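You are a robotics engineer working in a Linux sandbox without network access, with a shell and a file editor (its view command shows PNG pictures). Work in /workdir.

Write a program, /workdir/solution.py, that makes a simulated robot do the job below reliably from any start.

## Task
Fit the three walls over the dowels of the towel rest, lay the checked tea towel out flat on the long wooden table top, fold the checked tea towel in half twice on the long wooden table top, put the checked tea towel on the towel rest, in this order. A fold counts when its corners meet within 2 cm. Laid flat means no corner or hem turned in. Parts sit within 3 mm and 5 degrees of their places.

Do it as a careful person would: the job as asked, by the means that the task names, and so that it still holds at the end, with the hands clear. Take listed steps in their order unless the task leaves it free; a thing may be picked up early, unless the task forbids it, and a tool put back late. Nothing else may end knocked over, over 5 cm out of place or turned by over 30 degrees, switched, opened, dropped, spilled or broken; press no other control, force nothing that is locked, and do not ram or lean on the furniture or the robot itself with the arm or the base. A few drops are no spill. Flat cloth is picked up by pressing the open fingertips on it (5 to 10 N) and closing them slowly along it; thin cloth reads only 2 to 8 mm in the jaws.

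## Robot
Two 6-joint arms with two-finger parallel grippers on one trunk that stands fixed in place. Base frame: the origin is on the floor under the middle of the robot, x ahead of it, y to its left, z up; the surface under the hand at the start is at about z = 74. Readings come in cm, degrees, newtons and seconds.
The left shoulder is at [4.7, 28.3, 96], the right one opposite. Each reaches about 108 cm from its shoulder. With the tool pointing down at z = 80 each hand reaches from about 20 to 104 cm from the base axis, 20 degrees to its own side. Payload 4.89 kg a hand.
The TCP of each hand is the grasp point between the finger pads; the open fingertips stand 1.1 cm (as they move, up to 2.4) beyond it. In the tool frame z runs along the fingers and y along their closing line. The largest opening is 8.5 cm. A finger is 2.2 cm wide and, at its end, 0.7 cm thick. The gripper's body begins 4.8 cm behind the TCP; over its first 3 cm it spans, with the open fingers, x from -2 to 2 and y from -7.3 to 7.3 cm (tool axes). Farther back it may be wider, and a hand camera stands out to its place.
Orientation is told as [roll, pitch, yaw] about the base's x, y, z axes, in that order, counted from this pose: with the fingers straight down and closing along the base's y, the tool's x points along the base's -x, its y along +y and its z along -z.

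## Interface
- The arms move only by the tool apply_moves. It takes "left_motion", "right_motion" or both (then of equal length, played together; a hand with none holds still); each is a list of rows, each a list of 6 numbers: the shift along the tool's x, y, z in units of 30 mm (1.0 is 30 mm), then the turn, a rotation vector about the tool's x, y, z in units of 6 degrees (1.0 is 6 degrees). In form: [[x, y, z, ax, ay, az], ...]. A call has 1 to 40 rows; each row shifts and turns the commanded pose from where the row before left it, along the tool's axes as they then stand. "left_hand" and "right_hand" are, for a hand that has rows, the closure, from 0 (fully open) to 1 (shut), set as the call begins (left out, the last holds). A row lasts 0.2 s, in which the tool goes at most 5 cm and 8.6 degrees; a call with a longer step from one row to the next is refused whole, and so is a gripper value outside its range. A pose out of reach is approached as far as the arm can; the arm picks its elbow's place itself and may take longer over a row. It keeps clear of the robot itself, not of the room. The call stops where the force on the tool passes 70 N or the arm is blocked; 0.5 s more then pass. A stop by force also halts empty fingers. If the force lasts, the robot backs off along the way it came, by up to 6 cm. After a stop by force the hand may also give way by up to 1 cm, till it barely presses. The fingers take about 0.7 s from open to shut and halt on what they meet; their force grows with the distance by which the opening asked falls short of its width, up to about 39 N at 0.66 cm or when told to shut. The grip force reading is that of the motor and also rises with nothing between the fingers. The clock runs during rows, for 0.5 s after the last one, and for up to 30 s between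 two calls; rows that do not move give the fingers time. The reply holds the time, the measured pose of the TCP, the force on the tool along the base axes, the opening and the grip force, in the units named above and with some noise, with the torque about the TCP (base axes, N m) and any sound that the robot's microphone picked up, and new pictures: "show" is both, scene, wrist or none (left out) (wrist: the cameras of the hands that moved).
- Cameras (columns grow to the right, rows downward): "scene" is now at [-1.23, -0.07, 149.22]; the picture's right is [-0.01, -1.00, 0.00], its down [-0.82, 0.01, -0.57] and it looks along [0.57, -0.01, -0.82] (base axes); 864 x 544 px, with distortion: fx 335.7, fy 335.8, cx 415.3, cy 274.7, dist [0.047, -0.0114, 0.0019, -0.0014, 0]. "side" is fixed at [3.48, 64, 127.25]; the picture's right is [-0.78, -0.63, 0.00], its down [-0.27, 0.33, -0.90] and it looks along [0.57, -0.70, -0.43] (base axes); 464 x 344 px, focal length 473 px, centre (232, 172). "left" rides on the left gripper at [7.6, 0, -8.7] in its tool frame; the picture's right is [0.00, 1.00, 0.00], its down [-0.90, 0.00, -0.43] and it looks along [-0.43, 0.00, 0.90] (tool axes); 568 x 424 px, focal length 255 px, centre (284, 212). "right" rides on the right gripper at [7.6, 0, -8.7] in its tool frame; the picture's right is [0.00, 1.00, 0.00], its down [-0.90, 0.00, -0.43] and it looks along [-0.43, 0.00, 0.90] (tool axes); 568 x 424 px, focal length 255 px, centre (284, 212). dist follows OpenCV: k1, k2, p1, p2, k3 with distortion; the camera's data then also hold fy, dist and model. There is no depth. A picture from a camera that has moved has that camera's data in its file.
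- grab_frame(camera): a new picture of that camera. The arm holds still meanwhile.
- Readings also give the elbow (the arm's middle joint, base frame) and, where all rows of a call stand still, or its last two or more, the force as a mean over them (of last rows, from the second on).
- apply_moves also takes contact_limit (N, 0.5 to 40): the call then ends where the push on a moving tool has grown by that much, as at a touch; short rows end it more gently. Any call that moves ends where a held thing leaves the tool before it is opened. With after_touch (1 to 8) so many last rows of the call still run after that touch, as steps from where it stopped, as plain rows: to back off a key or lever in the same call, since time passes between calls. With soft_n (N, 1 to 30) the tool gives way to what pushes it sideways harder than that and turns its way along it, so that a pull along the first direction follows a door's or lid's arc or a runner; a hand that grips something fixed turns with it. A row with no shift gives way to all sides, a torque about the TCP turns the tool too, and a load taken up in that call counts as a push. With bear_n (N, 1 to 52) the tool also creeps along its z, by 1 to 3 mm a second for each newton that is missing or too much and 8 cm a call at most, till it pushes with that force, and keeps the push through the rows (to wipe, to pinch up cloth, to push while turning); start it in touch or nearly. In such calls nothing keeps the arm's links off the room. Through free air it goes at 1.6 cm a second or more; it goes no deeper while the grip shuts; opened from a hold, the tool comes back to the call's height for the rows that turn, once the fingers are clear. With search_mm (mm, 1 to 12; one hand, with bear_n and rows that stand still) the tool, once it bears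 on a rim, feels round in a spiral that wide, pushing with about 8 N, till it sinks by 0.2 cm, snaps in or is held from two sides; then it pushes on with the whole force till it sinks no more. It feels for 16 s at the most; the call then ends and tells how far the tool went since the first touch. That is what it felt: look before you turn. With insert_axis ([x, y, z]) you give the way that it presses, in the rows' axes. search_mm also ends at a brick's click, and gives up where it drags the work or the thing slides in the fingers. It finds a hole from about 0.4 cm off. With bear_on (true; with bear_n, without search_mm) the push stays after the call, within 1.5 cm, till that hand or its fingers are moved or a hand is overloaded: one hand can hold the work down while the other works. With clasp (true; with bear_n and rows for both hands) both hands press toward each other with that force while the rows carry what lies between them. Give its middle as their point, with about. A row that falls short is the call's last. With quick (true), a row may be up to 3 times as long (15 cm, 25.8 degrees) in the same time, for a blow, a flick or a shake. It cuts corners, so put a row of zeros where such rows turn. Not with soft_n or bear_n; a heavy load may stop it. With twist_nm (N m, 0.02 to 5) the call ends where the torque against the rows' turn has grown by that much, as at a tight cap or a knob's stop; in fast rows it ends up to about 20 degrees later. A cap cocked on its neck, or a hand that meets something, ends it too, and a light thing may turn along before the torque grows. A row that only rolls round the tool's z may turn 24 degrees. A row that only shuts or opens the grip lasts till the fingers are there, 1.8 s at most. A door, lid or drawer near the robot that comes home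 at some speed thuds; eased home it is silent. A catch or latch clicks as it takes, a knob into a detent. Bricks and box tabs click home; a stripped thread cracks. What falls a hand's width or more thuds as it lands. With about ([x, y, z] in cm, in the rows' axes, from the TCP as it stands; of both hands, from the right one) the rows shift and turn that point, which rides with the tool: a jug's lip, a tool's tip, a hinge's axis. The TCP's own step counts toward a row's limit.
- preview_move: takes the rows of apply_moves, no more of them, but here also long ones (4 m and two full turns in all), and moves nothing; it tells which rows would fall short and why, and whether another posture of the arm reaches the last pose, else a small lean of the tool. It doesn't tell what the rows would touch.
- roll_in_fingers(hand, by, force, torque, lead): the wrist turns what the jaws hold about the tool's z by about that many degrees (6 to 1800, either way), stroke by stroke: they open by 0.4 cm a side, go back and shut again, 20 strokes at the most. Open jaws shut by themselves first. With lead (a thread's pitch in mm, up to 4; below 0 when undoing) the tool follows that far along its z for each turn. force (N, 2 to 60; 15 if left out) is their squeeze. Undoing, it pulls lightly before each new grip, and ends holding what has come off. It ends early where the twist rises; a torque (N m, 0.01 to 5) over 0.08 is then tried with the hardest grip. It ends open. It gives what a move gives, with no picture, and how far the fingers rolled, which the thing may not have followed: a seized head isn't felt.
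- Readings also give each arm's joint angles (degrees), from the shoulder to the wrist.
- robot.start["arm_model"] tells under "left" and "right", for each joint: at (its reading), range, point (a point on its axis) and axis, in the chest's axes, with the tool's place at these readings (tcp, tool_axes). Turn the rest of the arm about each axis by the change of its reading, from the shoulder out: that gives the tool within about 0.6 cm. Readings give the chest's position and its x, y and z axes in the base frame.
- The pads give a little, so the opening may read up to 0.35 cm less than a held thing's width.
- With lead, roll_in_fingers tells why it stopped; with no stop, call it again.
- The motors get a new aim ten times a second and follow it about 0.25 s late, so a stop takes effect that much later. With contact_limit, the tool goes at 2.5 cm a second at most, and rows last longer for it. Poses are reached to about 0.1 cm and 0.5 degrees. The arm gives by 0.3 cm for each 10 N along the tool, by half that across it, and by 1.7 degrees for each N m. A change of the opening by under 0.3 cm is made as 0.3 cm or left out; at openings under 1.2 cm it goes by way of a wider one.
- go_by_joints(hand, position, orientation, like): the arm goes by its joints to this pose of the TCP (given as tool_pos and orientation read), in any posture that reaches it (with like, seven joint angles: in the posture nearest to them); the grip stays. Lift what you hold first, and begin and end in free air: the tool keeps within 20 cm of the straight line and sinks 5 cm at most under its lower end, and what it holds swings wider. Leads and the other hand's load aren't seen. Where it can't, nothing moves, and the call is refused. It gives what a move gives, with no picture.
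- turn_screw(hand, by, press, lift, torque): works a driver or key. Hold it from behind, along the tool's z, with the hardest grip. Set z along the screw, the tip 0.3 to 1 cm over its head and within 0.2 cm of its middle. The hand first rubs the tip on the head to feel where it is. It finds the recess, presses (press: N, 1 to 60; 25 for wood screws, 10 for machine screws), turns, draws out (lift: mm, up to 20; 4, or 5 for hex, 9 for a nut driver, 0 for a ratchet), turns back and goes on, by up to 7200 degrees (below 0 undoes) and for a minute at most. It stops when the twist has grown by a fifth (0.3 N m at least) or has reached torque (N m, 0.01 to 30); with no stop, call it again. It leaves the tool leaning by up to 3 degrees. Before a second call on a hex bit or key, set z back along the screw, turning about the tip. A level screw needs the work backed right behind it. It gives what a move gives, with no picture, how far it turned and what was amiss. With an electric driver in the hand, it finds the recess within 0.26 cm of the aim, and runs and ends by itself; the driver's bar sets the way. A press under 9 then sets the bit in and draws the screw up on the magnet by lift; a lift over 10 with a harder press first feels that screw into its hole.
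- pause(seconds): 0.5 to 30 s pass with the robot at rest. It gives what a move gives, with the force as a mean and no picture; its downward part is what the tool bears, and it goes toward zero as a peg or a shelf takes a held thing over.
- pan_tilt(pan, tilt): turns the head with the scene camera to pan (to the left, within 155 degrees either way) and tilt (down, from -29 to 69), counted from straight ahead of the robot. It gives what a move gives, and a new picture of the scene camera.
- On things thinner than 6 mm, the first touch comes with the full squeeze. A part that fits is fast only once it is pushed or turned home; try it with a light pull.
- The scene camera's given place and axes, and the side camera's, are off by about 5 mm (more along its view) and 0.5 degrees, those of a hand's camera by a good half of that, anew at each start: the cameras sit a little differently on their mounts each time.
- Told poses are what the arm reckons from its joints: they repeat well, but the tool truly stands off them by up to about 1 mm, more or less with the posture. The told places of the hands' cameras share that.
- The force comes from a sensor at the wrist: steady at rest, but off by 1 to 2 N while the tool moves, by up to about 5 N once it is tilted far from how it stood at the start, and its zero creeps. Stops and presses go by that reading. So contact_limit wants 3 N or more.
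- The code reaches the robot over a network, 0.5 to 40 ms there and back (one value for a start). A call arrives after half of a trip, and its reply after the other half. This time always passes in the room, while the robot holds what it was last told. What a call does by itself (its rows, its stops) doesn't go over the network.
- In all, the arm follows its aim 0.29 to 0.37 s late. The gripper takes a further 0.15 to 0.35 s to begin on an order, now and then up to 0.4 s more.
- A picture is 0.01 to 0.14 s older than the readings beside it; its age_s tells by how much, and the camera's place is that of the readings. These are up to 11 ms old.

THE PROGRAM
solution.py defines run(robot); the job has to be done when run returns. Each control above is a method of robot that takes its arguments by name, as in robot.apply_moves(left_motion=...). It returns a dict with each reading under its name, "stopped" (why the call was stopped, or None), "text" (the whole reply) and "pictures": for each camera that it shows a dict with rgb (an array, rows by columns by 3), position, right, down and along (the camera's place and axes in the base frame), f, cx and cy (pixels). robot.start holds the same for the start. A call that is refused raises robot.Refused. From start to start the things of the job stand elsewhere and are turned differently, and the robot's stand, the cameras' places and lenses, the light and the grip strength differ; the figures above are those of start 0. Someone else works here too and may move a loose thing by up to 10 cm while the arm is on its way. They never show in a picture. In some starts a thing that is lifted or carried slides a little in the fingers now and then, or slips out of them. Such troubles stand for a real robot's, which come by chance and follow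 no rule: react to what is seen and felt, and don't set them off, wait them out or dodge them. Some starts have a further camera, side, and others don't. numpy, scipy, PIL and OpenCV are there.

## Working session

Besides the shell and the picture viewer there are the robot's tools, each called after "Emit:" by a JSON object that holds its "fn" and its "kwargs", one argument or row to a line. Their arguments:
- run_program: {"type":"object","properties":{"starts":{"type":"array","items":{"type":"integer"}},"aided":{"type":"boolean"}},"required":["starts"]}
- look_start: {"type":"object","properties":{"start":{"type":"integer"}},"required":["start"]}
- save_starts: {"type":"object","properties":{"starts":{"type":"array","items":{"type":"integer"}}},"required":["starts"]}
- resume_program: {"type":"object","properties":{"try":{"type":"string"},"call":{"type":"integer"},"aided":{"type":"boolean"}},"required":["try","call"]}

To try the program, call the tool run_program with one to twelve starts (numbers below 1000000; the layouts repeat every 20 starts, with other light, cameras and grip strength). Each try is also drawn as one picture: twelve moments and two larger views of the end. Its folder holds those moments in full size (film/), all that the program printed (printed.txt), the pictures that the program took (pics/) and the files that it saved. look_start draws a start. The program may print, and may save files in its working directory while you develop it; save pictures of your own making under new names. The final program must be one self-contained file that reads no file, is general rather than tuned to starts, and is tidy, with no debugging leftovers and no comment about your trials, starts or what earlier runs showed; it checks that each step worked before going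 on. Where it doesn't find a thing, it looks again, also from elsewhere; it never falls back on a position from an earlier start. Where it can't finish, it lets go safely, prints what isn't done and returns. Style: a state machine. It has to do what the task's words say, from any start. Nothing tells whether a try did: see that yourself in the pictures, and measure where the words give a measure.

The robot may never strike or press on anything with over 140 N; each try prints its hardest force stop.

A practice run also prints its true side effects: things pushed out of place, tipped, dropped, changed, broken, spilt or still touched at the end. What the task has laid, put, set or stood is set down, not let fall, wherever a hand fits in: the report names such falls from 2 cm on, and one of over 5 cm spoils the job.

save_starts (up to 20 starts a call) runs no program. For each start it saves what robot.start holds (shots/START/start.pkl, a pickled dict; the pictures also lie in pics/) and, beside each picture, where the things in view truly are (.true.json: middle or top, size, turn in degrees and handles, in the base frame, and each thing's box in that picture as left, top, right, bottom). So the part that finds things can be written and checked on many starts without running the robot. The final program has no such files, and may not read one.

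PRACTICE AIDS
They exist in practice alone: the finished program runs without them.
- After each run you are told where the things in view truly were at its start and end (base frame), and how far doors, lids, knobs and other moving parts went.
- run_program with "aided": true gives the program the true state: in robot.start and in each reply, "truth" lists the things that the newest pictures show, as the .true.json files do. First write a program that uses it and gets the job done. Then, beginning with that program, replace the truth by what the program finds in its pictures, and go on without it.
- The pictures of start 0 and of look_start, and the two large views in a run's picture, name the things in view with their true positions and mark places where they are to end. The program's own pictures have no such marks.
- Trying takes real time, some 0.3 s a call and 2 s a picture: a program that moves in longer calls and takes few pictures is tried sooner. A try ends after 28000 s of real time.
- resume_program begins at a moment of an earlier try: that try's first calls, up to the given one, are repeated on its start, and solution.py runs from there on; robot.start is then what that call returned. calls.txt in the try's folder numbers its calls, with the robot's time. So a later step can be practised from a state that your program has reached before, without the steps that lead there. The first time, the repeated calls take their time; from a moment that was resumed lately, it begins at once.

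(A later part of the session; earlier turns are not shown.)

```bash
cd /workdir && ls dev runs && cat dev/core.py
```

```text
dev:
cam0.py
core.py
devtools.py
e1.py
e2.py
e3.py
lib0.py
mont.py
t1.py
t2.py
t3.py
w1.py
walls.py
wallvis.py

runs:
002_start0
003_start0
003_start1
003_start2
004_start0
004_start1
004_start10
004_start13
004_start16
004_start19
004_start29
004_start6
005_start0
005_start1
005_start10
005_start19
005_start23
005_start6
"""Fit the walls of the towel rest, lay the tea towel out, fold it twice and put it on the rest.

Lengths are in cm and angles in degrees, in the base frame. A hand's pose is
[x, y, z, yaw, lean_x, lean_y]: the tool points down, is turned by yaw about the vertical and is
then leant by the horizontal rotation vector (lean_x, lean_y).
"""
import itertools

import cv2
import numpy as np
from scipy import ndimage
from scipy.optimize import least_squares
from scipy.spatial.transform import Rotation

TABLE = 74.0
HANDS = ("left", "right")
TOOL_DOWN = np.diag([-1.0, 1.0, -1.0])
CAMERA_IN_TOOL = np.array([7.6, 0.0, -8.7])
FULL_OPENING = 8.5


class Setback(Exception):
    """A step did not go as planned; the state machine looks again and decides anew."""


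# ---------------------------------------------------------------- geometry

def heading(angle):
    return np.array([np.cos(np.radians(angle)), np.sin(np.radians(angle))])


def bearing(vector):
    return float(np.degrees(np.arctan2(vector[1], vector[0])))


def unit(vector):
    return np.asarray(vector, float) / max(np.linalg.norm(vector), 1e-9)


def across(vector):
    return np.array([-vector[1], vector[0]], float)


def wrap(angle, period=360.0, near=0.0):
    return (angle - near + period / 2) % period - period / 2 + near


def placed(frame, local):
    """Points given in a frame (x, y, turn) on the table, in the base frame."""
    axis = heading(frame[2])
    return np.asarray(frame[:2]) + np.asarray(local, float) @ np.array([axis, across(axis)])


def pose_at(xy, z, yaw=0.0, lean=(0.0, 0.0)):
    return np.array([xy[0], xy[1], z, yaw, lean[0], lean[1]], float)


def raised(pose, by):
    return pose + np.array([0, 0, by, 0, 0, 0])


def tool_axes(pose):
    turn = Rotation.from_rotvec([pose[4], pose[5], 0], degrees=True) * Rotation.from_euler("z", pose[3], degrees=True)
    return turn.as_matrix() @ TOOL_DOWN


def lean_toward(direction, angle):
    """The lean that makes the fingers point that many degrees toward a level direction."""
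    return -across(unit(direction)) * angle


# ---------------------------------------------------------------- pictures

class View:
    """A picture with its camera; fix is a correction (turn in degrees, shift) in the camera's axes."""

    def __init__(self, picture, fix=np.zeros(6)):
        self.picture = picture
        self.rgb = np.ascontiguousarray(picture["rgb"])
        told = np.array([picture["right"], picture["down"], picture["along"]], float).T
        self.axes = told @ Rotation.from_rotvec(fix[:3], degrees=True).as_matrix()
        self.eye = np.asarray(picture["position"], float) + told @ fix[3:]
        self.focal = np.array([picture["f"], picture.get("fy", picture["f"])], float)
        self.middle = np.array([picture["cx"], picture["cy"]], float) - 0.5
        self.dist = np.array(picture.get("dist", np.zeros(5)), float)

    def project(self, points):
        seen = (np.asarray(points, float) - self.eye) @ self.axes
        x, y = np.moveaxis(seen[..., :2] / np.maximum(seen[..., 2:], 1e-3), -1, 0)
        if self.dist.any():
            k1, k2, p1, p2, k3 = self.dist
            r2 = np.minimum(x * x + y * y, 3.0)
            gain = 1 + r2 * (k1 + r2 * (k2 + r2 * k3))
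            x, y = (x * gain + 2 * p1 * x * y + p2 * (r2 + 2 * x * x),
                    y * gain + 2 * p2 * x * y + p1 * (r2 + 2 * y * y))
        return np.stack([x, y], -1) * self.focal + self.middle

    def rays(self, pixels):
        flat = (np.asarray(pixels, float).reshape(-1, 1, 2) - self.middle) / self.focal
        flat = cv2.undistortPoints(flat, np.eye(3), self.dist)[:, 0]
        return np.c_[flat, np.ones(len(flat))] @ self.axes.T

    def on_level(self, pixels, z):
        rays = self.rays(pixels)
        return (self.eye + rays * ((z - self.eye[2]) / rays[:, 2:]))[:, :2]


class Plan:
    """What a view shows on the level z, drawn from above: columns run along x, rows along y."""

    def __init__(self, view, middle, size, step, z):
        self.view, self.step, self.z = view, step, z
        count = np.round(np.broadcast_to(size, 2) / step).astype(int)
        self.origin = np.asarray(middle[:2], float) - (count - 1) * step / 2
        x, y = np.meshgrid(*(self.origin[i] + step * np.arange(count[i]) for i in range(2)))
        self.pixels = view.project(np.dstack([x, y, np.full_like(x, z)])).astype(np.float32)
        self.rgb = self.draw(view.rgb.astype(np.float32))
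        self.seen = self.draw(np.ones(view.rgb.shape[:2], np.float32)) > 0.99

    def draw(self, image):
        return cv2.remap(image, self.pixels[..., 0], self.pixels[..., 1], cv2.INTER_LINEAR)

    def place(self, cells):
        return self.origin + self.step * np.asarray(cells, float)

    def cell(self, points):
        return (np.asarray(points, float) - self.origin) / self.step

    def sample(self, image, points):
        cells = self.cell(points)
        return ndimage.map_coordinates(image.astype(np.float32), [cells[..., 1], cells[..., 0]], order=1)

    def disc(self, diameter):
        width = int(diameter / self.step) // 2 * 2 + 1
        return cv2.getStructuringElement(cv2.MORPH_ELLIPSE, (width, width))

    def opened(self, mask, diameter):
        return cv2.morphologyEx(mask.astype(np.uint8), cv2.MORPH_OPEN, self.disc(diameter)) > 0

    def closed(self, mask, diameter):
        return cv2.morphologyEx(mask.astype(np.uint8), cv2.MORPH_CLOSE, self.disc(diameter)) > 0


def tints(rgb, blur=1.0):
    """Redness, yellowness and brightness; the first two do not change in a shadow."""
    logs = np.log(cv2.GaussianBlur(rgb.astype(np.float32), (0, 0), blur) + 4.0)
    return logs[..., 0] - logs[..., 1], logs[..., 1] - logs[..., 2], logs.mean(-1)


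def table_tints(plan):
    """The tints of the bare table top, as the commonest warm and pale colour in a plan."""
    red, yellow, bright = tints(plan.rgb)
    warm = plan.seen & (yellow > 0.13) & (red < 0.3) & (bright > 4.3)
    if warm.sum() < 50:
        return 0.17, 0.3, 5.0
    return tuple(float(np.median(t[warm])) for t in (red, yellow, bright))


# ---------------------------------------------------------------- the robot

class Rig:
    """The two arms and the cameras, moved by poses in the base frame."""

    def __init__(self, robot):
        self.robot = robot
        self.now = robot.start
        self.yaw = {hand: 0.0 for hand in HANDS}
        self.fix = {camera: np.zeros(6) for camera in HANDS + ("scene",)}
        chest = np.array(robot.start["chest position"], float)
        self.base = {hand: chest + robot.start["arm_model"][hand]["point"][0] for hand in HANDS}

    def pose(self, hand):
        turn = Rotation.from_euler("xyz", self.now[hand + "_orientation"], degrees=True)
        up = turn.apply([0, 0, 1.0])
        lean = across(unit(up[:2])) * np.degrees(np.arccos(np.clip(up[2], -1, 1)))
        level = Rotation.from_rotvec([-lean[0], -lean[1], 0], degrees=True) * turn
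        yaw = wrap(bearing(level.apply([1.0, 0, 0])), near=self.yaw[hand])
        return pose_at(self.now[hand + "_tool_pos"], self.now[hand + "_tool_pos"][2], yaw, lean)

    def opening(self, hand):
        return self.now[hand + "_grip_width"]

    def force(self, hand):
        return np.array(self.now[hand + "_ft_force"], float)

    def azimuth(self, hand, point):
        """The direction of the arm's plane when its wrist is over a point."""
        offset = np.asarray(point[:2]) - self.base[hand][:2]
        side = 1 if hand == "left" else -1
        return bearing(offset) + side * np.degrees(np.arcsin(min(13.4 / np.linalg.norm(offset), 1.0)))

    def slack(self, hand, pose):
        """How far a pose lies inside the arm's reach; below zero it is out of reach."""
        fingers = tool_axes(pose)[:, 2]
        wrist = pose[:3] - 24.2 * fingers
        azimuth = self.azimuth(hand, wrist)
        outward = np.append(heading(azimuth), 0)
        last_link = unit(np.cross(fingers, np.append(across(outward), 0)))
        span = wrist - 10.0 * last_link - self.base[hand]
        stretch = np.hypot(span @ outward, span[2])
        return min(80.5 - stretch, stretch - 14.0, (160 - abs(pose[3] - azimuth)) / 5)

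    def within_reach(self, hand, pose, most=30):
        """The pose, leant outward by as little as brings it within reach."""
        for angle in np.arange(0, most + 1, 3):
            leant = pose.copy()
            leant[4:] += lean_toward(heading(self.azimuth(hand, pose)), angle)
            if self.slack(hand, leant) >= 0:
                break
        return leant

    def call(self, control, **arguments):
        self.now = getattr(self.robot, control)(**arguments)
        for hand in HANDS:
            self.yaw[hand] = self.pose(hand)[3]
        trace(self, control, arguments)  # DEV
        return self.now

    def play(self, paths, **options):
        """Runs each hand through its poses, one a row, from where it stands."""
        length = len(next(iter(paths.values())))
        rows = {}
        for hand, path in paths.items():
            poses = [self.pose(hand)] + list(path)
            axes = [tool_axes(pose) for pose in poses]
            rows[hand] = [np.r_[axes[i].T @ (poses[i + 1] - poses[i])[:3] / 3.0,
                                Rotation.from_matrix(axes[i].T @ axes[i + 1]).as_rotvec(degrees=True) / 6.0].tolist()
                          for i in range(length)]
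        for first in range(0, length, 40):
            for hand in paths:
                self.yaw[hand] = paths[hand][min(first + 40, length) - 1][3]
            self.call("apply_moves", **{hand + "_motion": rows[hand][first:first + 40] for hand in paths}, **options)
            if self.now["stopped"]:
                break
        return self.now["stopped"]

    def move(self, routes, speed=22.0, **options):
        """Moves the hands together through their waypoints, in straight lines (speed in cm/s)."""
        routes = {hand: np.vstack([self.pose(hand), np.atleast_2d(route)]) for hand, route in routes.items()}
        paths = {hand: [] for hand in routes}
        for leg, pace in enumerate(np.broadcast_to(speed, len(next(iter(routes.values()))) - 1)):
            steps = {hand: route[leg + 1] - route[leg] for hand, route in routes.items()}
            count = int(np.ceil(max(max(np.linalg.norm(step[:3]) / (0.2 * pace), np.linalg.norm(step[3:]) / 8.0, 1)
                                    for step in steps.values())))
            for hand, step in steps.items():
                paths[hand] += [routes[hand][leg] + step * (i + 1) / count for i in range(count)]
        return self.play(paths, **options)

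    def go(self, routes, speed=22.0, **options):
        """A move through free air, which has to arrive."""
        stopped = self.move(routes, speed, **options)
        for hand, route in routes.items():
            miss = self.pose(hand) - np.atleast_2d(route)[-1]
            if stopped or np.linalg.norm(miss[:3]) > 1.5 or np.linalg.norm(miss[3:]) > 5:
                raise Setback(f"the {hand} hand did not get where it was sent")

    def settle(self, hand, pose):
        """Takes up what a move has left of the way."""
        for _ in range(4):
            miss = self.pose(hand) - pose
            if np.linalg.norm(miss[:3]) < 0.03 and np.abs(miss[3:]).max() < 0.12:
                break
            self.move({hand: pose}, speed=5.0)

    def hold(self, hands, rows=1, **options):
        return self.play({hand: [self.pose(hand)] * rows for hand in hands}, **options)

    def look(self, camera):
        return View(self.robot.grab_frame(camera=camera)["pictures"][camera], self.fix[camera])


def jaws(hands, opening):
    """The arguments of a move that set these hands to an opening."""
    return {hand + "_hand": float(np.clip(1 - opening / FULL_OPENING, 0, 1)) for hand in hands}
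```

```bash
cd /workdir && cat dev/wallvis.py
```

```text
# ---------------------------------------------------------------- finding the rest and its walls

PLATE_SIZE = np.array([31.4, 24.0])
PLATE_TOP = TABLE + 1.2
DOWEL_TOP = TABLE + 3.0
WALL_HEIGHT = 3.6
WALL_THICKNESS = 1.6
HOLE_RADIUS = 0.45
DOWEL_RADIUS = 0.38
HOLE_SPAN = {"long": 23.0, "short": 14.0}
WALL_OVERHANG = 4.0
# Each wall's dowels in the rest's frame, whose y points from the open side to the long wall.
SEATS = (("long", np.array([[-11.5, 11.1], [11.5, 11.1]])),
         ("short", np.array([[-14.8, -7.9], [-14.8, 6.1]])),
         ("short", np.array([[14.8, -7.9], [14.8, 6.1]])))
DOWELS = np.vstack([dowels for _, dowels in SEATS])


def dark_wood(plan, table):
    red, yellow, bright = tints(plan.rgb)
    red, yellow = red - table[0], yellow - table[1]
    return (plan.seen & (red > 0.04) & (red < 0.5) & (red - 0.4 * yellow > 0.075) & (yellow > -0.2)
            & (bright > 3.0))


def ring_response(plan, radius):
    """At each cell, how steadily the picture darkens outward across a circle of that radius (-1 to 1)."""
    bright = tints(plan.rgb, 0.04 / plan.step)[2]
    slopes = [cv2.Sobel(bright, cv2.CV_32F, 1 - i, i, scale=0.125 / plan.step) for i in range(2)]
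    size = np.hypot(*slopes) + 0.6
    reach = int((radius + 0.2) / plan.step) + 1
    offsets = np.meshgrid(*[np.arange(-reach, reach + 1) * plan.step] * 2)
    distance = np.hypot(*offsets) + 1e-6
    ring = np.exp(-0.5 * ((distance - radius) / max(0.05, 0.6 * plan.step)) ** 2)
    return -sum(cv2.filter2D(slope / size, -1, (ring / ring.sum() * offset / distance).astype(np.float32))
                for slope, offset in zip(slopes, offsets)) * plan.seen


def find_disc(view, near, z, radius, sign, within):
    """The middle of a pale (sign 1) or dark (sign -1) disc on the level z near a place, or None."""
    plan = Plan(view, near, 2 * (within + radius + 0.3), 0.025, z)
    response = sign * ring_response(plan, radius)
    rows, columns = np.indices(response.shape)
    response[np.linalg.norm(plan.place(np.dstack([columns, rows])) - near, axis=-1) > within] = -1
    row, column = np.unravel_index(response.argmax(), response.shape)
    place = plan.place([column, row])
    if response[row, column] < 0.42 or plan.sample(ndimage.minimum_filter(plan.seen, 41), [place])[0] < 1:
        return None
    peak = np.maximum(response - 0.9 * response[row, column], 0) * (np.hypot(rows - row, columns - column) < 8)
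    return plan.place(ndimage.center_of_mass(peak)[::-1])


def fit_frame(local, found):
    """The frame (x, y, turn) that best carries local points onto found ones, and each point's miss."""
    a, b = local - local.mean(0), found - found.mean(0)
    turn = bearing([np.sum(a * b), np.sum(a[:, 0] * b[:, 1] - a[:, 1] * b[:, 0])])
    frame = np.append(found.mean(0) - placed([0, 0, turn], local.mean(0)), turn)
    return frame, np.linalg.norm(placed(frame, local) - found, axis=1)


def find_pegs(view, frame, fitted, within):
    """Where a view shows the six dowels, or the holes over them where a wall is fitted: index -> point."""
    found = {}
    for index, near in enumerate(placed(frame, DOWELS)):
        z, radius, sign = ((PLATE_TOP + WALL_HEIGHT, HOLE_RADIUS, -1) if index // 2 in fitted
                           else (DOWEL_TOP, DOWEL_RADIUS, 1))
        place = find_disc(view, near, z, radius, sign, within)
        if place is not None:
            found[index] = np.append(place, z)
    return found


def frame_from_pegs(found, tolerance):
    """The rest's frame from the most pegs that agree on it (three at least), and those pegs."""
    for count in range(len(found), 2, -1):
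        for chosen in itertools.combinations(found, count):
            frame, misses = fit_frame(DOWELS[list(chosen)], np.array([found[i][:2] for i in chosen]))
            if misses.max() < tolerance:
                return frame, {i: found[i] for i in chosen}
    return None, {}


def find_plate(view):
    """The rough frame of the rest's plate, which may be half a turn out, or None."""
    plan = Plan(view, (65, -10), (110, 150), 0.3, PLATE_TOP)
    wood = dark_wood(plan, table_tints(plan)).astype(np.float32)
    signed = np.where(plan.seen, 2 * wood - 1, 0).astype(np.float32)
    best = (0.0, None)
    for turn in range(0, 180, 3):
        kernel = np.zeros((161, 161), np.float32)
        for margin, weight in ((2.0, -1.0), (0.0, 1.0)):
            outline = placed([0, 0, turn], (PLATE_SIZE / 2 + margin) * [[1, 1], [-1, 1], [-1, -1], [1, -1]])
            cv2.fillConvexPoly(kernel, np.round(outline / plan.step + 80).astype(np.int32), weight)
        _, score, _, cell = cv2.minMaxLoc(cv2.filter2D(signed, -1, kernel / np.abs(kernel).sum(),
                                                       borderType=cv2.BORDER_CONSTANT))
        if score > best[0]:
            best = (score, np.append(plan.place(cell), turn))
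    return best[1] if best[0] > 0.55 else None


def find_holes(view, z):
    """The holes that a view shows in dark wood on the level z, and that wood."""
    plan = Plan(view, view.on_level([view.middle], z)[0], 100, 0.1, z)
    wood = dark_wood(plan, table_tints(plan))
    response = -ring_response(plan, HOLE_RADIUS)
    peaks = (response == ndimage.maximum_filter(response, 11)) & (response > 0.45)
    holes = plan.place(np.argwhere(peaks)[:, ::-1])
    rims = holes[:, None] + 0.65 * heading(np.arange(0, 360, 30)).T
    bright = tints(plan.rgb)[2]
    dark = plan.sample(bright, rims).min(1) > plan.sample(bright, holes) + 0.25
    return holes[dark & (plan.sample(wood, rims).mean(1) > 0.7)], plan, wood


def find_walls(view):
    """The walls that stand on the table in a view, as (kind, its two holes)."""
    holes, plan, wood = find_holes(view, TABLE + WALL_HEIGHT)
    red, _, bright = tints(plan.rgb)
    matches = []
    for pair in itertools.combinations(range(len(holes)), 2):
        first, second = holes[list(pair)]
        span = np.linalg.norm(second - first)
        kind = min(HOLE_SPAN, key=lambda name: abs(HOLE_SPAN[name] - span))
        if abs(span / HOLE_SPAN[kind] - 1) > 0.035:
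            continue
        axis = unit(second - first)
        along = np.arange(-WALL_OVERHANG + 1, span + WALL_OVERHANG - 1, 0.2)
        top = first + along[(np.abs(along) > 0.9) & (np.abs(along - span) > 0.9), None] * axis
        top = top[plan.sample(plan.seen, top) > 0.99]
        strips = {side: top + side * across(axis) for side in (-1.15, -0.4, 0, 0.4, 1.15)}

        def contrast(a, b):
            return sum(weight * np.abs(plan.sample(tint, strips[a]) - plan.sample(tint, strips[b]))
                       for tint, weight in ((bright, 1), (red, 2)))

        unevenness = np.percentile(contrast(-0.4, 0.4), 85)
        edges = min(np.median(contrast(-1.15, -0.4)), np.median(contrast(1.15, 0.4)))
        if plan.sample(wood, top).mean() > 0.85 and unevenness < 0.25 and edges > 0.07:
            matches.append((unevenness, pair, kind))
    walls, used = [], set()
    for _, pair, kind in sorted(matches):
        if used.isdisjoint(pair):
            used.update(pair)
            walls.append((kind, holes[list(pair)]))
    return walls


def find_held_wall(view, pose, hole_x, top):
    """The held wall's hole under the camera and the wall's direction, or None.

    hole_x is how far from the grip the hole is expected, top the level of the wall's top face.
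    """
    axis = tool_axes(pose)[:2, 0]
    found = [find_disc(view, pose[:2] + (hole_x + shift) * axis, top, HOLE_RADIUS, -1, 0.8) for shift in (0, -1.3, 1.3)]
    hole = next((place for place in found if place is not None), None)
    if hole is None:
        return None
    plan = Plan(view, pose[:2] + 5 * axis, 12, 0.02, top)
    along = np.arange(2.0, 9.0, 0.1)
    sideways = np.arange(-1.2, 1.201, 0.02)
    grid = pose[:2] + along[:, None, None] * axis + sideways[:, None] * across(axis)
    red, _, bright = tints(plan.rgb, 1.5)
    steps = sum(weight * np.abs(np.gradient(plan.sample(tint, grid), axis=1)) for tint, weight in ((bright, 1), (red, 2)))
    best = (0.0, 0.0)
    for turn in np.arange(-1.5, 1.501, 0.03):
        middle = (hole - pose[:2]) @ across(axis) + (along - (hole - pose[:2]) @ axis) * np.radians(turn)
        score = sum(ndimage.map_coordinates(steps, [np.arange(len(along)), (middle + edge + 1.2) / 0.02], order=1).mean()
                    for edge in np.r_[-0.82:-0.77:0.02, 0.78:0.83:0.02])
        best = max(best, (score, turn))
    return hole, bearing(axis) + best[1]


def calibrate(sightings, frame):
    """The camera's correction and the rest's frame that explain sightings (view, pegs), and what is left."""
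    def misses(unknowns):
        fix, pegs = unknowns[:6], placed(unknowns[6:], DOWELS)
        off = [View(view.picture, fix).on_level([view.project(point)], point[2])[0] - pegs[index]
               for view, found in sightings for index, point in found.items()]
        return np.r_[np.ravel(off) / 0.04, fix / 0.6]

    solved = least_squares(misses, np.r_[np.zeros(6), frame], loss="soft_l1", x_scale=0.3)
    return solved.x[:6], solved.x[6:], 0.04 * float(np.percentile(np.abs(solved.fun[:-6]), 85))
```

```bash
cd /workdir && cat dev/walls.py dev/devtools.py dev/w1.py dev/mont.py
```

```text
# ---------------------------------------------------------------- fitting the walls

GRIP_LEVEL = TABLE + 3.9
CARRY_LEVEL = TABLE + 10.5
TRAVEL_LEVEL = TABLE + 32.0


class Joiner:
    """Finds the towel rest and fits its walls with the right hand."""

    hand = "right"

    def __init__(self, rig):
        self.rig = rig
        self.frame = None
        self.fitted = set()

    def look_from(self, eye, z, yaw, **options):
        """A picture with the hand's camera over the place eye."""
        pose = pose_at(np.asarray(eye) + CAMERA_IN_TOOL[0] * heading(yaw), z, yaw)
        while self.rig.slack(self.hand, pose) < 0 and np.linalg.norm(pose[:2] - [40, -25]) > 5:
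            pose[:2] += unit([40, -25] - pose[:2])
        self.travel(pose, **options)
        return self.rig.look(self.hand)

    def travel(self, pose, **options):
        """Rises, crosses and sinks to a pose."""
        here = self.rig.pose(self.hand)
        level = max(here[2], pose[2])
        route = [raised(here, level - here[2]), raised(pose, level - pose[2]), pose]
        self.rig.go({self.hand: route}, **options)

    def lookouts(self):
        """Pictures from one place after another, to search in."""
        for x, y, yaw in ((38, -24, 0), (55, -24, 0), (22, -24, 0), (45, -5, 0), (45, -42, 0), (55, -45, 90)):
            yield self.look_from((x, y), TABLE + 42, yaw, **jaws([self.hand], FULL_OPENING))

    def read_pegs(self, view, frames, within=1.2, tolerance=0.35):
        """The frame, of those offered, under which a view shows most pegs, made exact; and these pegs."""
        readings = [frame_from_pegs(find_pegs(view, frame, self.fitted, within), tolerance) for frame in frames]
        return max(readings, key=lambda reading: len(reading[1]))

    def find_rest(self):
        """Finds the plate and which way round it lies."""
        for view in itertools.chain([self.rig.look("scene")], self.lookouts()):
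            rough = find_plate(view)
            if rough is None:
                continue
            for back, z in ((14, 26), (8, 33)):
                view = self.look_from(rough[:2] - [back, 0], TABLE + z, 0)
                closer = find_plate(view)
                rough = rough if closer is None else closer
                frame, pegs = self.read_pegs(view, [rough, rough + [0, 0, 180]])
                if len(pegs) >= 5:
                    self.frame = frame
                    return
        raise Setback("the towel rest was not found")

    def calibrate_camera(self):
        """Learns how the hand's camera really sits from the pegs, seen from several sides."""
        sightings = []
        for back, z, yaw in ((12, 36, 0), (12, 17, 0), (12, 20, 90), (12, 32, 90), (12, 30, -90), (12, 19, -90)):
            view = self.look_from(self.frame[:2] - back * heading(yaw) - [3 * abs(yaw) / 90, 0], TABLE + z, yaw)
            sightings.append((view, self.read_pegs(view, [self.frame])[1]))
        if sum(len(pegs) >= 3 for _, pegs in sightings) < 5:
            raise Setback("the dowels were not seen from all sides")
        fix, frame, left_over = calibrate(sightings, self.frame)
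        note("calibrated", fix, frame, left_over, [len(p) for _, p in sightings])  # DEV
        if left_over > 0.15:
            raise Setback("the towel rest did not keep its place while it was measured")
        self.rig.fix[self.hand], self.frame = fix, frame

    def inspect(self):
        """Looks down on the rest, and learns where it lies and which walls sit on it."""
        for back, z in ((11, 24), (6, 30), (15, 30)):
            view = self.look_from(self.frame[:2] - [back, 0], TABLE + z, 0, **jaws([self.hand], FULL_OPENING))
            holes = find_pegs(view, self.frame, range(3), 0.6)
            self.fitted = {seat for seat in range(3) if 2 * seat in holes and 2 * seat + 1 in holes}
            frame, pegs = self.read_pegs(view, [self.frame], tolerance=0.2)
            note("inspect", frame, list(pegs), self.fitted, [np.round(placed(frame, DOWELS[i]) - p[:2], 2) for i, p in pegs.items()])  # DEV
            if len(pegs) == 6:
                self.frame = frame
                return
        raise Setback("the towel rest is not as it was left")

    def loose(self, walls, kind):
        """Those walls of a kind that do not stand on the rest."""
        inside = lambda point: (np.abs(placed([0, 0, -self.frame[2]], point - self.frame[:2])) < PLATE_SIZE / 2).all()
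        return [holes for name, holes in walls if name == kind and not inside(holes.mean(0))]

    def find_wall(self, kind):
        for view in itertools.chain((self.look_from(self.frame[:2] - [back, 0], TABLE + 30, 0) for back in (30,)),
                                    self.lookouts()):
            walls = self.loose(find_walls(view), kind)
            if walls:
                return min(walls, key=lambda holes: np.linalg.norm(holes.mean(0) - self.frame[:2]))
        raise Setback(f"no loose {kind} wall was found")

    def grip_pose(self, holes, z, near_yaw):
        """Where the hand holds a wall so that its camera looks down into one hole."""
        yaw = wrap(bearing(holes[1] - holes[0]), 180, near_yaw)
        off_middle = max(np.linalg.norm(holes[1] - holes[0]) / 2 - 8.3, 0)
        return pose_at(holes.mean(0) - off_middle * heading(yaw), z, yaw)

    def pick_wall(self, kind):
        rig, hand = self.rig, self.hand
        holes = self.find_wall(kind)
        for _ in range(4):
            self.travel(self.grip_pose(holes, TABLE + 17, -80), **jaws([hand], FULL_OPENING))
            walls = self.loose(find_walls(rig.look(hand)), kind)
            if not walls:
                holes = self.find_wall(kind)
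                continue
            aimed, holes = holes, min(walls, key=lambda wall: np.linalg.norm(wall.mean(0) - holes.mean(0)))
            if np.linalg.norm(holes.mean(0) - aimed.mean(0)) < 1.0:
                break
        else:
            raise Setback(f"the {kind} wall could not be made out from close by")
        grip = self.grip_pose(holes, GRIP_LEVEL, -80)
        rig.go({hand: raised(grip, 3.5)}, **jaws([hand], 2.8))
        rig.settle(hand, raised(grip, 3.5))
        if rig.move({hand: grip}, contact_limit=8):
            raise Setback("the fingers met something beside the wall")
        rig.settle(hand, grip)
        rig.hold([hand], **jaws([hand], 0))
        self.top_over_grip = TABLE + WALL_HEIGHT - rig.pose(hand)[2]
        rig.go({hand: raised(grip, CARRY_LEVEL - GRIP_LEVEL)}, speed=12)
        self.check_grip()

    def check_grip(self):
        if not WALL_THICKNESS - 0.5 < self.rig.opening(self.hand) < WALL_THICKNESS + 0.3:
            raise Setback("the wall is not in the fingers")

    def aim_wall(self, seat):
        """Carries the held wall over the rest and returns the pose at which it is seated."""
        rig, hand = self.rig, self.hand
        kind, dowels = SEATS[seat]
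        near_yaw = -80 if kind == "long" else 10
        grip = self.grip_pose(placed(self.frame, dowels), CARRY_LEVEL, near_yaw)
        inward = np.r_[unit(placed([0, 0, self.frame[2]], [0, -1] if kind == "long" else [-dowels[0, 0], 0])), 0, 0, 0, 0]
        rig.go({hand: [grip + 9 * inward, raised(grip + 9 * inward, 9)]}, speed=15)
        self.check_grip()
        frame, pegs = self.read_pegs(rig.look(hand), [self.frame], within=0.6, tolerance=0.12)
        note("aim high", frame, list(pegs), self.frame)  # DEV
        if frame is None:
            raise Setback("the towel rest has moved")
        self.frame = frame
        grip = self.grip_pose(placed(frame, dowels), CARRY_LEVEL, near_yaw)
        rig.go({hand: grip + 3 * inward}, speed=15)
        view, pose = rig.look(hand), rig.pose(hand)
        near, far = sorted(placed(frame, dowels), key=lambda dowel: dowel @ heading(grip[3]))
        held = find_held_wall(view, pose, np.linalg.norm(near - grip[:2]), pose[2] + self.top_over_grip)
        dowel = find_disc(view, near, DOWEL_TOP, DOWEL_RADIUS, 1, 0.4)
        if held is None or dowel is None:
            raise Setback("the hole and its dowel were not both seen")
        hole, direction = held
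        turn = wrap(bearing(near - far) - direction)
        note("aim low", "dowel off", dowel - near, "hole in tool", placed([0, 0, -pose[3]], hole - pose[:2]), "wall dir", wrap(direction - pose[3] - 180), "turn", turn)  # DEV
        return pose_at(dowel - placed([0, 0, turn], hole - pose[:2]), PLATE_TOP + WALL_HEIGHT - self.top_over_grip, pose[3] + turn)

    def seat_wall(self, seated):
        rig, hand = self.rig, self.hand
        over = raised(seated, DOWEL_TOP - PLATE_TOP + 0.5)
        rig.go({hand: [raised(over, CARRY_LEVEL - over[2]), over]}, speed=10)
        rig.settle(hand, over)
        rig.move({hand: raised(seated, -0.3)}, speed=2.5, contact_limit=8)
        note("inserted", rig.pose(hand) - seated, rig.force(hand), rig.now[hand + "_moment"])  # DEV
        if rig.pose(hand)[2] > seated[2] + 1.2:
            rig.hold([hand], 2, bear_n=18, search_mm=3)
            note("searched", rig.pose(hand) - seated, rig.force(hand), rig.now["text"][-300:])  # DEV
        rig.hold([hand], 6, bear_n=20)
        note("pressed", rig.pose(hand) - seated, rig.force(hand), rig.now[hand + "_moment"])  # DEV
        if rig.pose(hand)[2] > seated[2] + 0.25:
            raise Setback("the wall did not go down over its dowels")
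        rig.hold([hand], **jaws([hand], 3.0))
        rig.go({hand: raised(rig.pose(hand), 8)}, speed=12)

    def fit_wall(self, seat):
        self.pick_wall(SEATS[seat][0])
        self.seat_wall(self.aim_wall(seat))
import time as _time, pickle as _pickle
np.set_printoptions(precision=2, suppress=True, linewidth=220)
_LOG = open("log.txt", "w")
_T0 = _time.time()
_STATE = {"calls": 0, "t": 0.0}
def note(*a):
    print("[%4.0f|%5.1f]" % (_time.time() - _T0, _STATE["t"]), *[("%.2f" % x if isinstance(x, float) else x) for x in a], file=_LOG); _LOG.flush()
_TR = open("trace.txt", "w")
def trace(rig, control, arguments):
    n = rig.now; _STATE["t"] = n["time"]
    hs = [h for h in HANDS if h + "_motion" in arguments]
    o = {k: v for k, v in arguments.items() if not k.endswith("motion")}
    print("%.1f" % n["time"], control, [len(arguments[h + "_motion"]) for h in hs], o, *["%s %s F%s w%.2f g%.0f" % (h[0], rig.pose(h), rig.force(h), rig.opening(h), n[h + "_grasp_force"]) for h in hs], n["stopped"] or "", n.get("sound", ""), file=_TR); _TR.flush()
    extra = [l for l in n["text"].split("\n") if not l.startswith(("time", "left", "right", "chest", "head"))]
    if extra: print("     ", extra, file=_TR)
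def run(robot):
    rig = Rig(robot)
    rig.go({"left": pose_at((40, 45), 110), "right": pose_at((42, -55), 110)})
    j = Joiner(rig)
    try:
        j.find_rest(); note("rest", j.frame)
        j.calibrate_camera()
        for seat in range(3):
            j.fit_wall(seat)
            j.inspect()
    except Setback as e:
        note("SETBACK", e); print(e)
import sys,cv2,numpy as np
# usage: mont.py out cols width files...
def mont(out, cols, w, files, label=True):
    ims=[]
    for f in files:
        im=cv2.imread(f) if isinstance(f,str) else f
        if im is None: im=np.zeros((424,568,3),np.uint8)
        im=cv2.resize(im,(w,int(im.shape[0]*w/im.shape[1])),interpolation=cv2.INTER_AREA if w<im.shape[1] else cv2.INTER_CUBIC)
        if label and isinstance(f,str):
            p=f.split('/'); t=(p[1].replace('start','s')+' ' if len(p)>2 else '')+p[-1][:-4]
            cv2.putText(im,t,(3,12),0,0.42,(0,0,0),3); cv2.putText(im,t,(3,12),0,0.42,(0,255,255),1)
        ims.append(im)
    rows=[]
    for i in range(0,len(ims),cols):
        r=ims[i:i+cols]; h=max(x.shape[0] for x in r)
        r=[np.pad(x,((0,h-x.shape[0]),(0,0),(0,0))) for x in r]+[np.zeros((h,w,3),np.uint8)]*(cols-len(r))
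        rows.append(np.hstack(r))
    cv2.imwrite(out,np.vstack(rows))
if __name__=='__main__':
    mont(sys.argv[1],int(sys.argv[2]),int(sys.argv[3]),sys.argv[4:])
```

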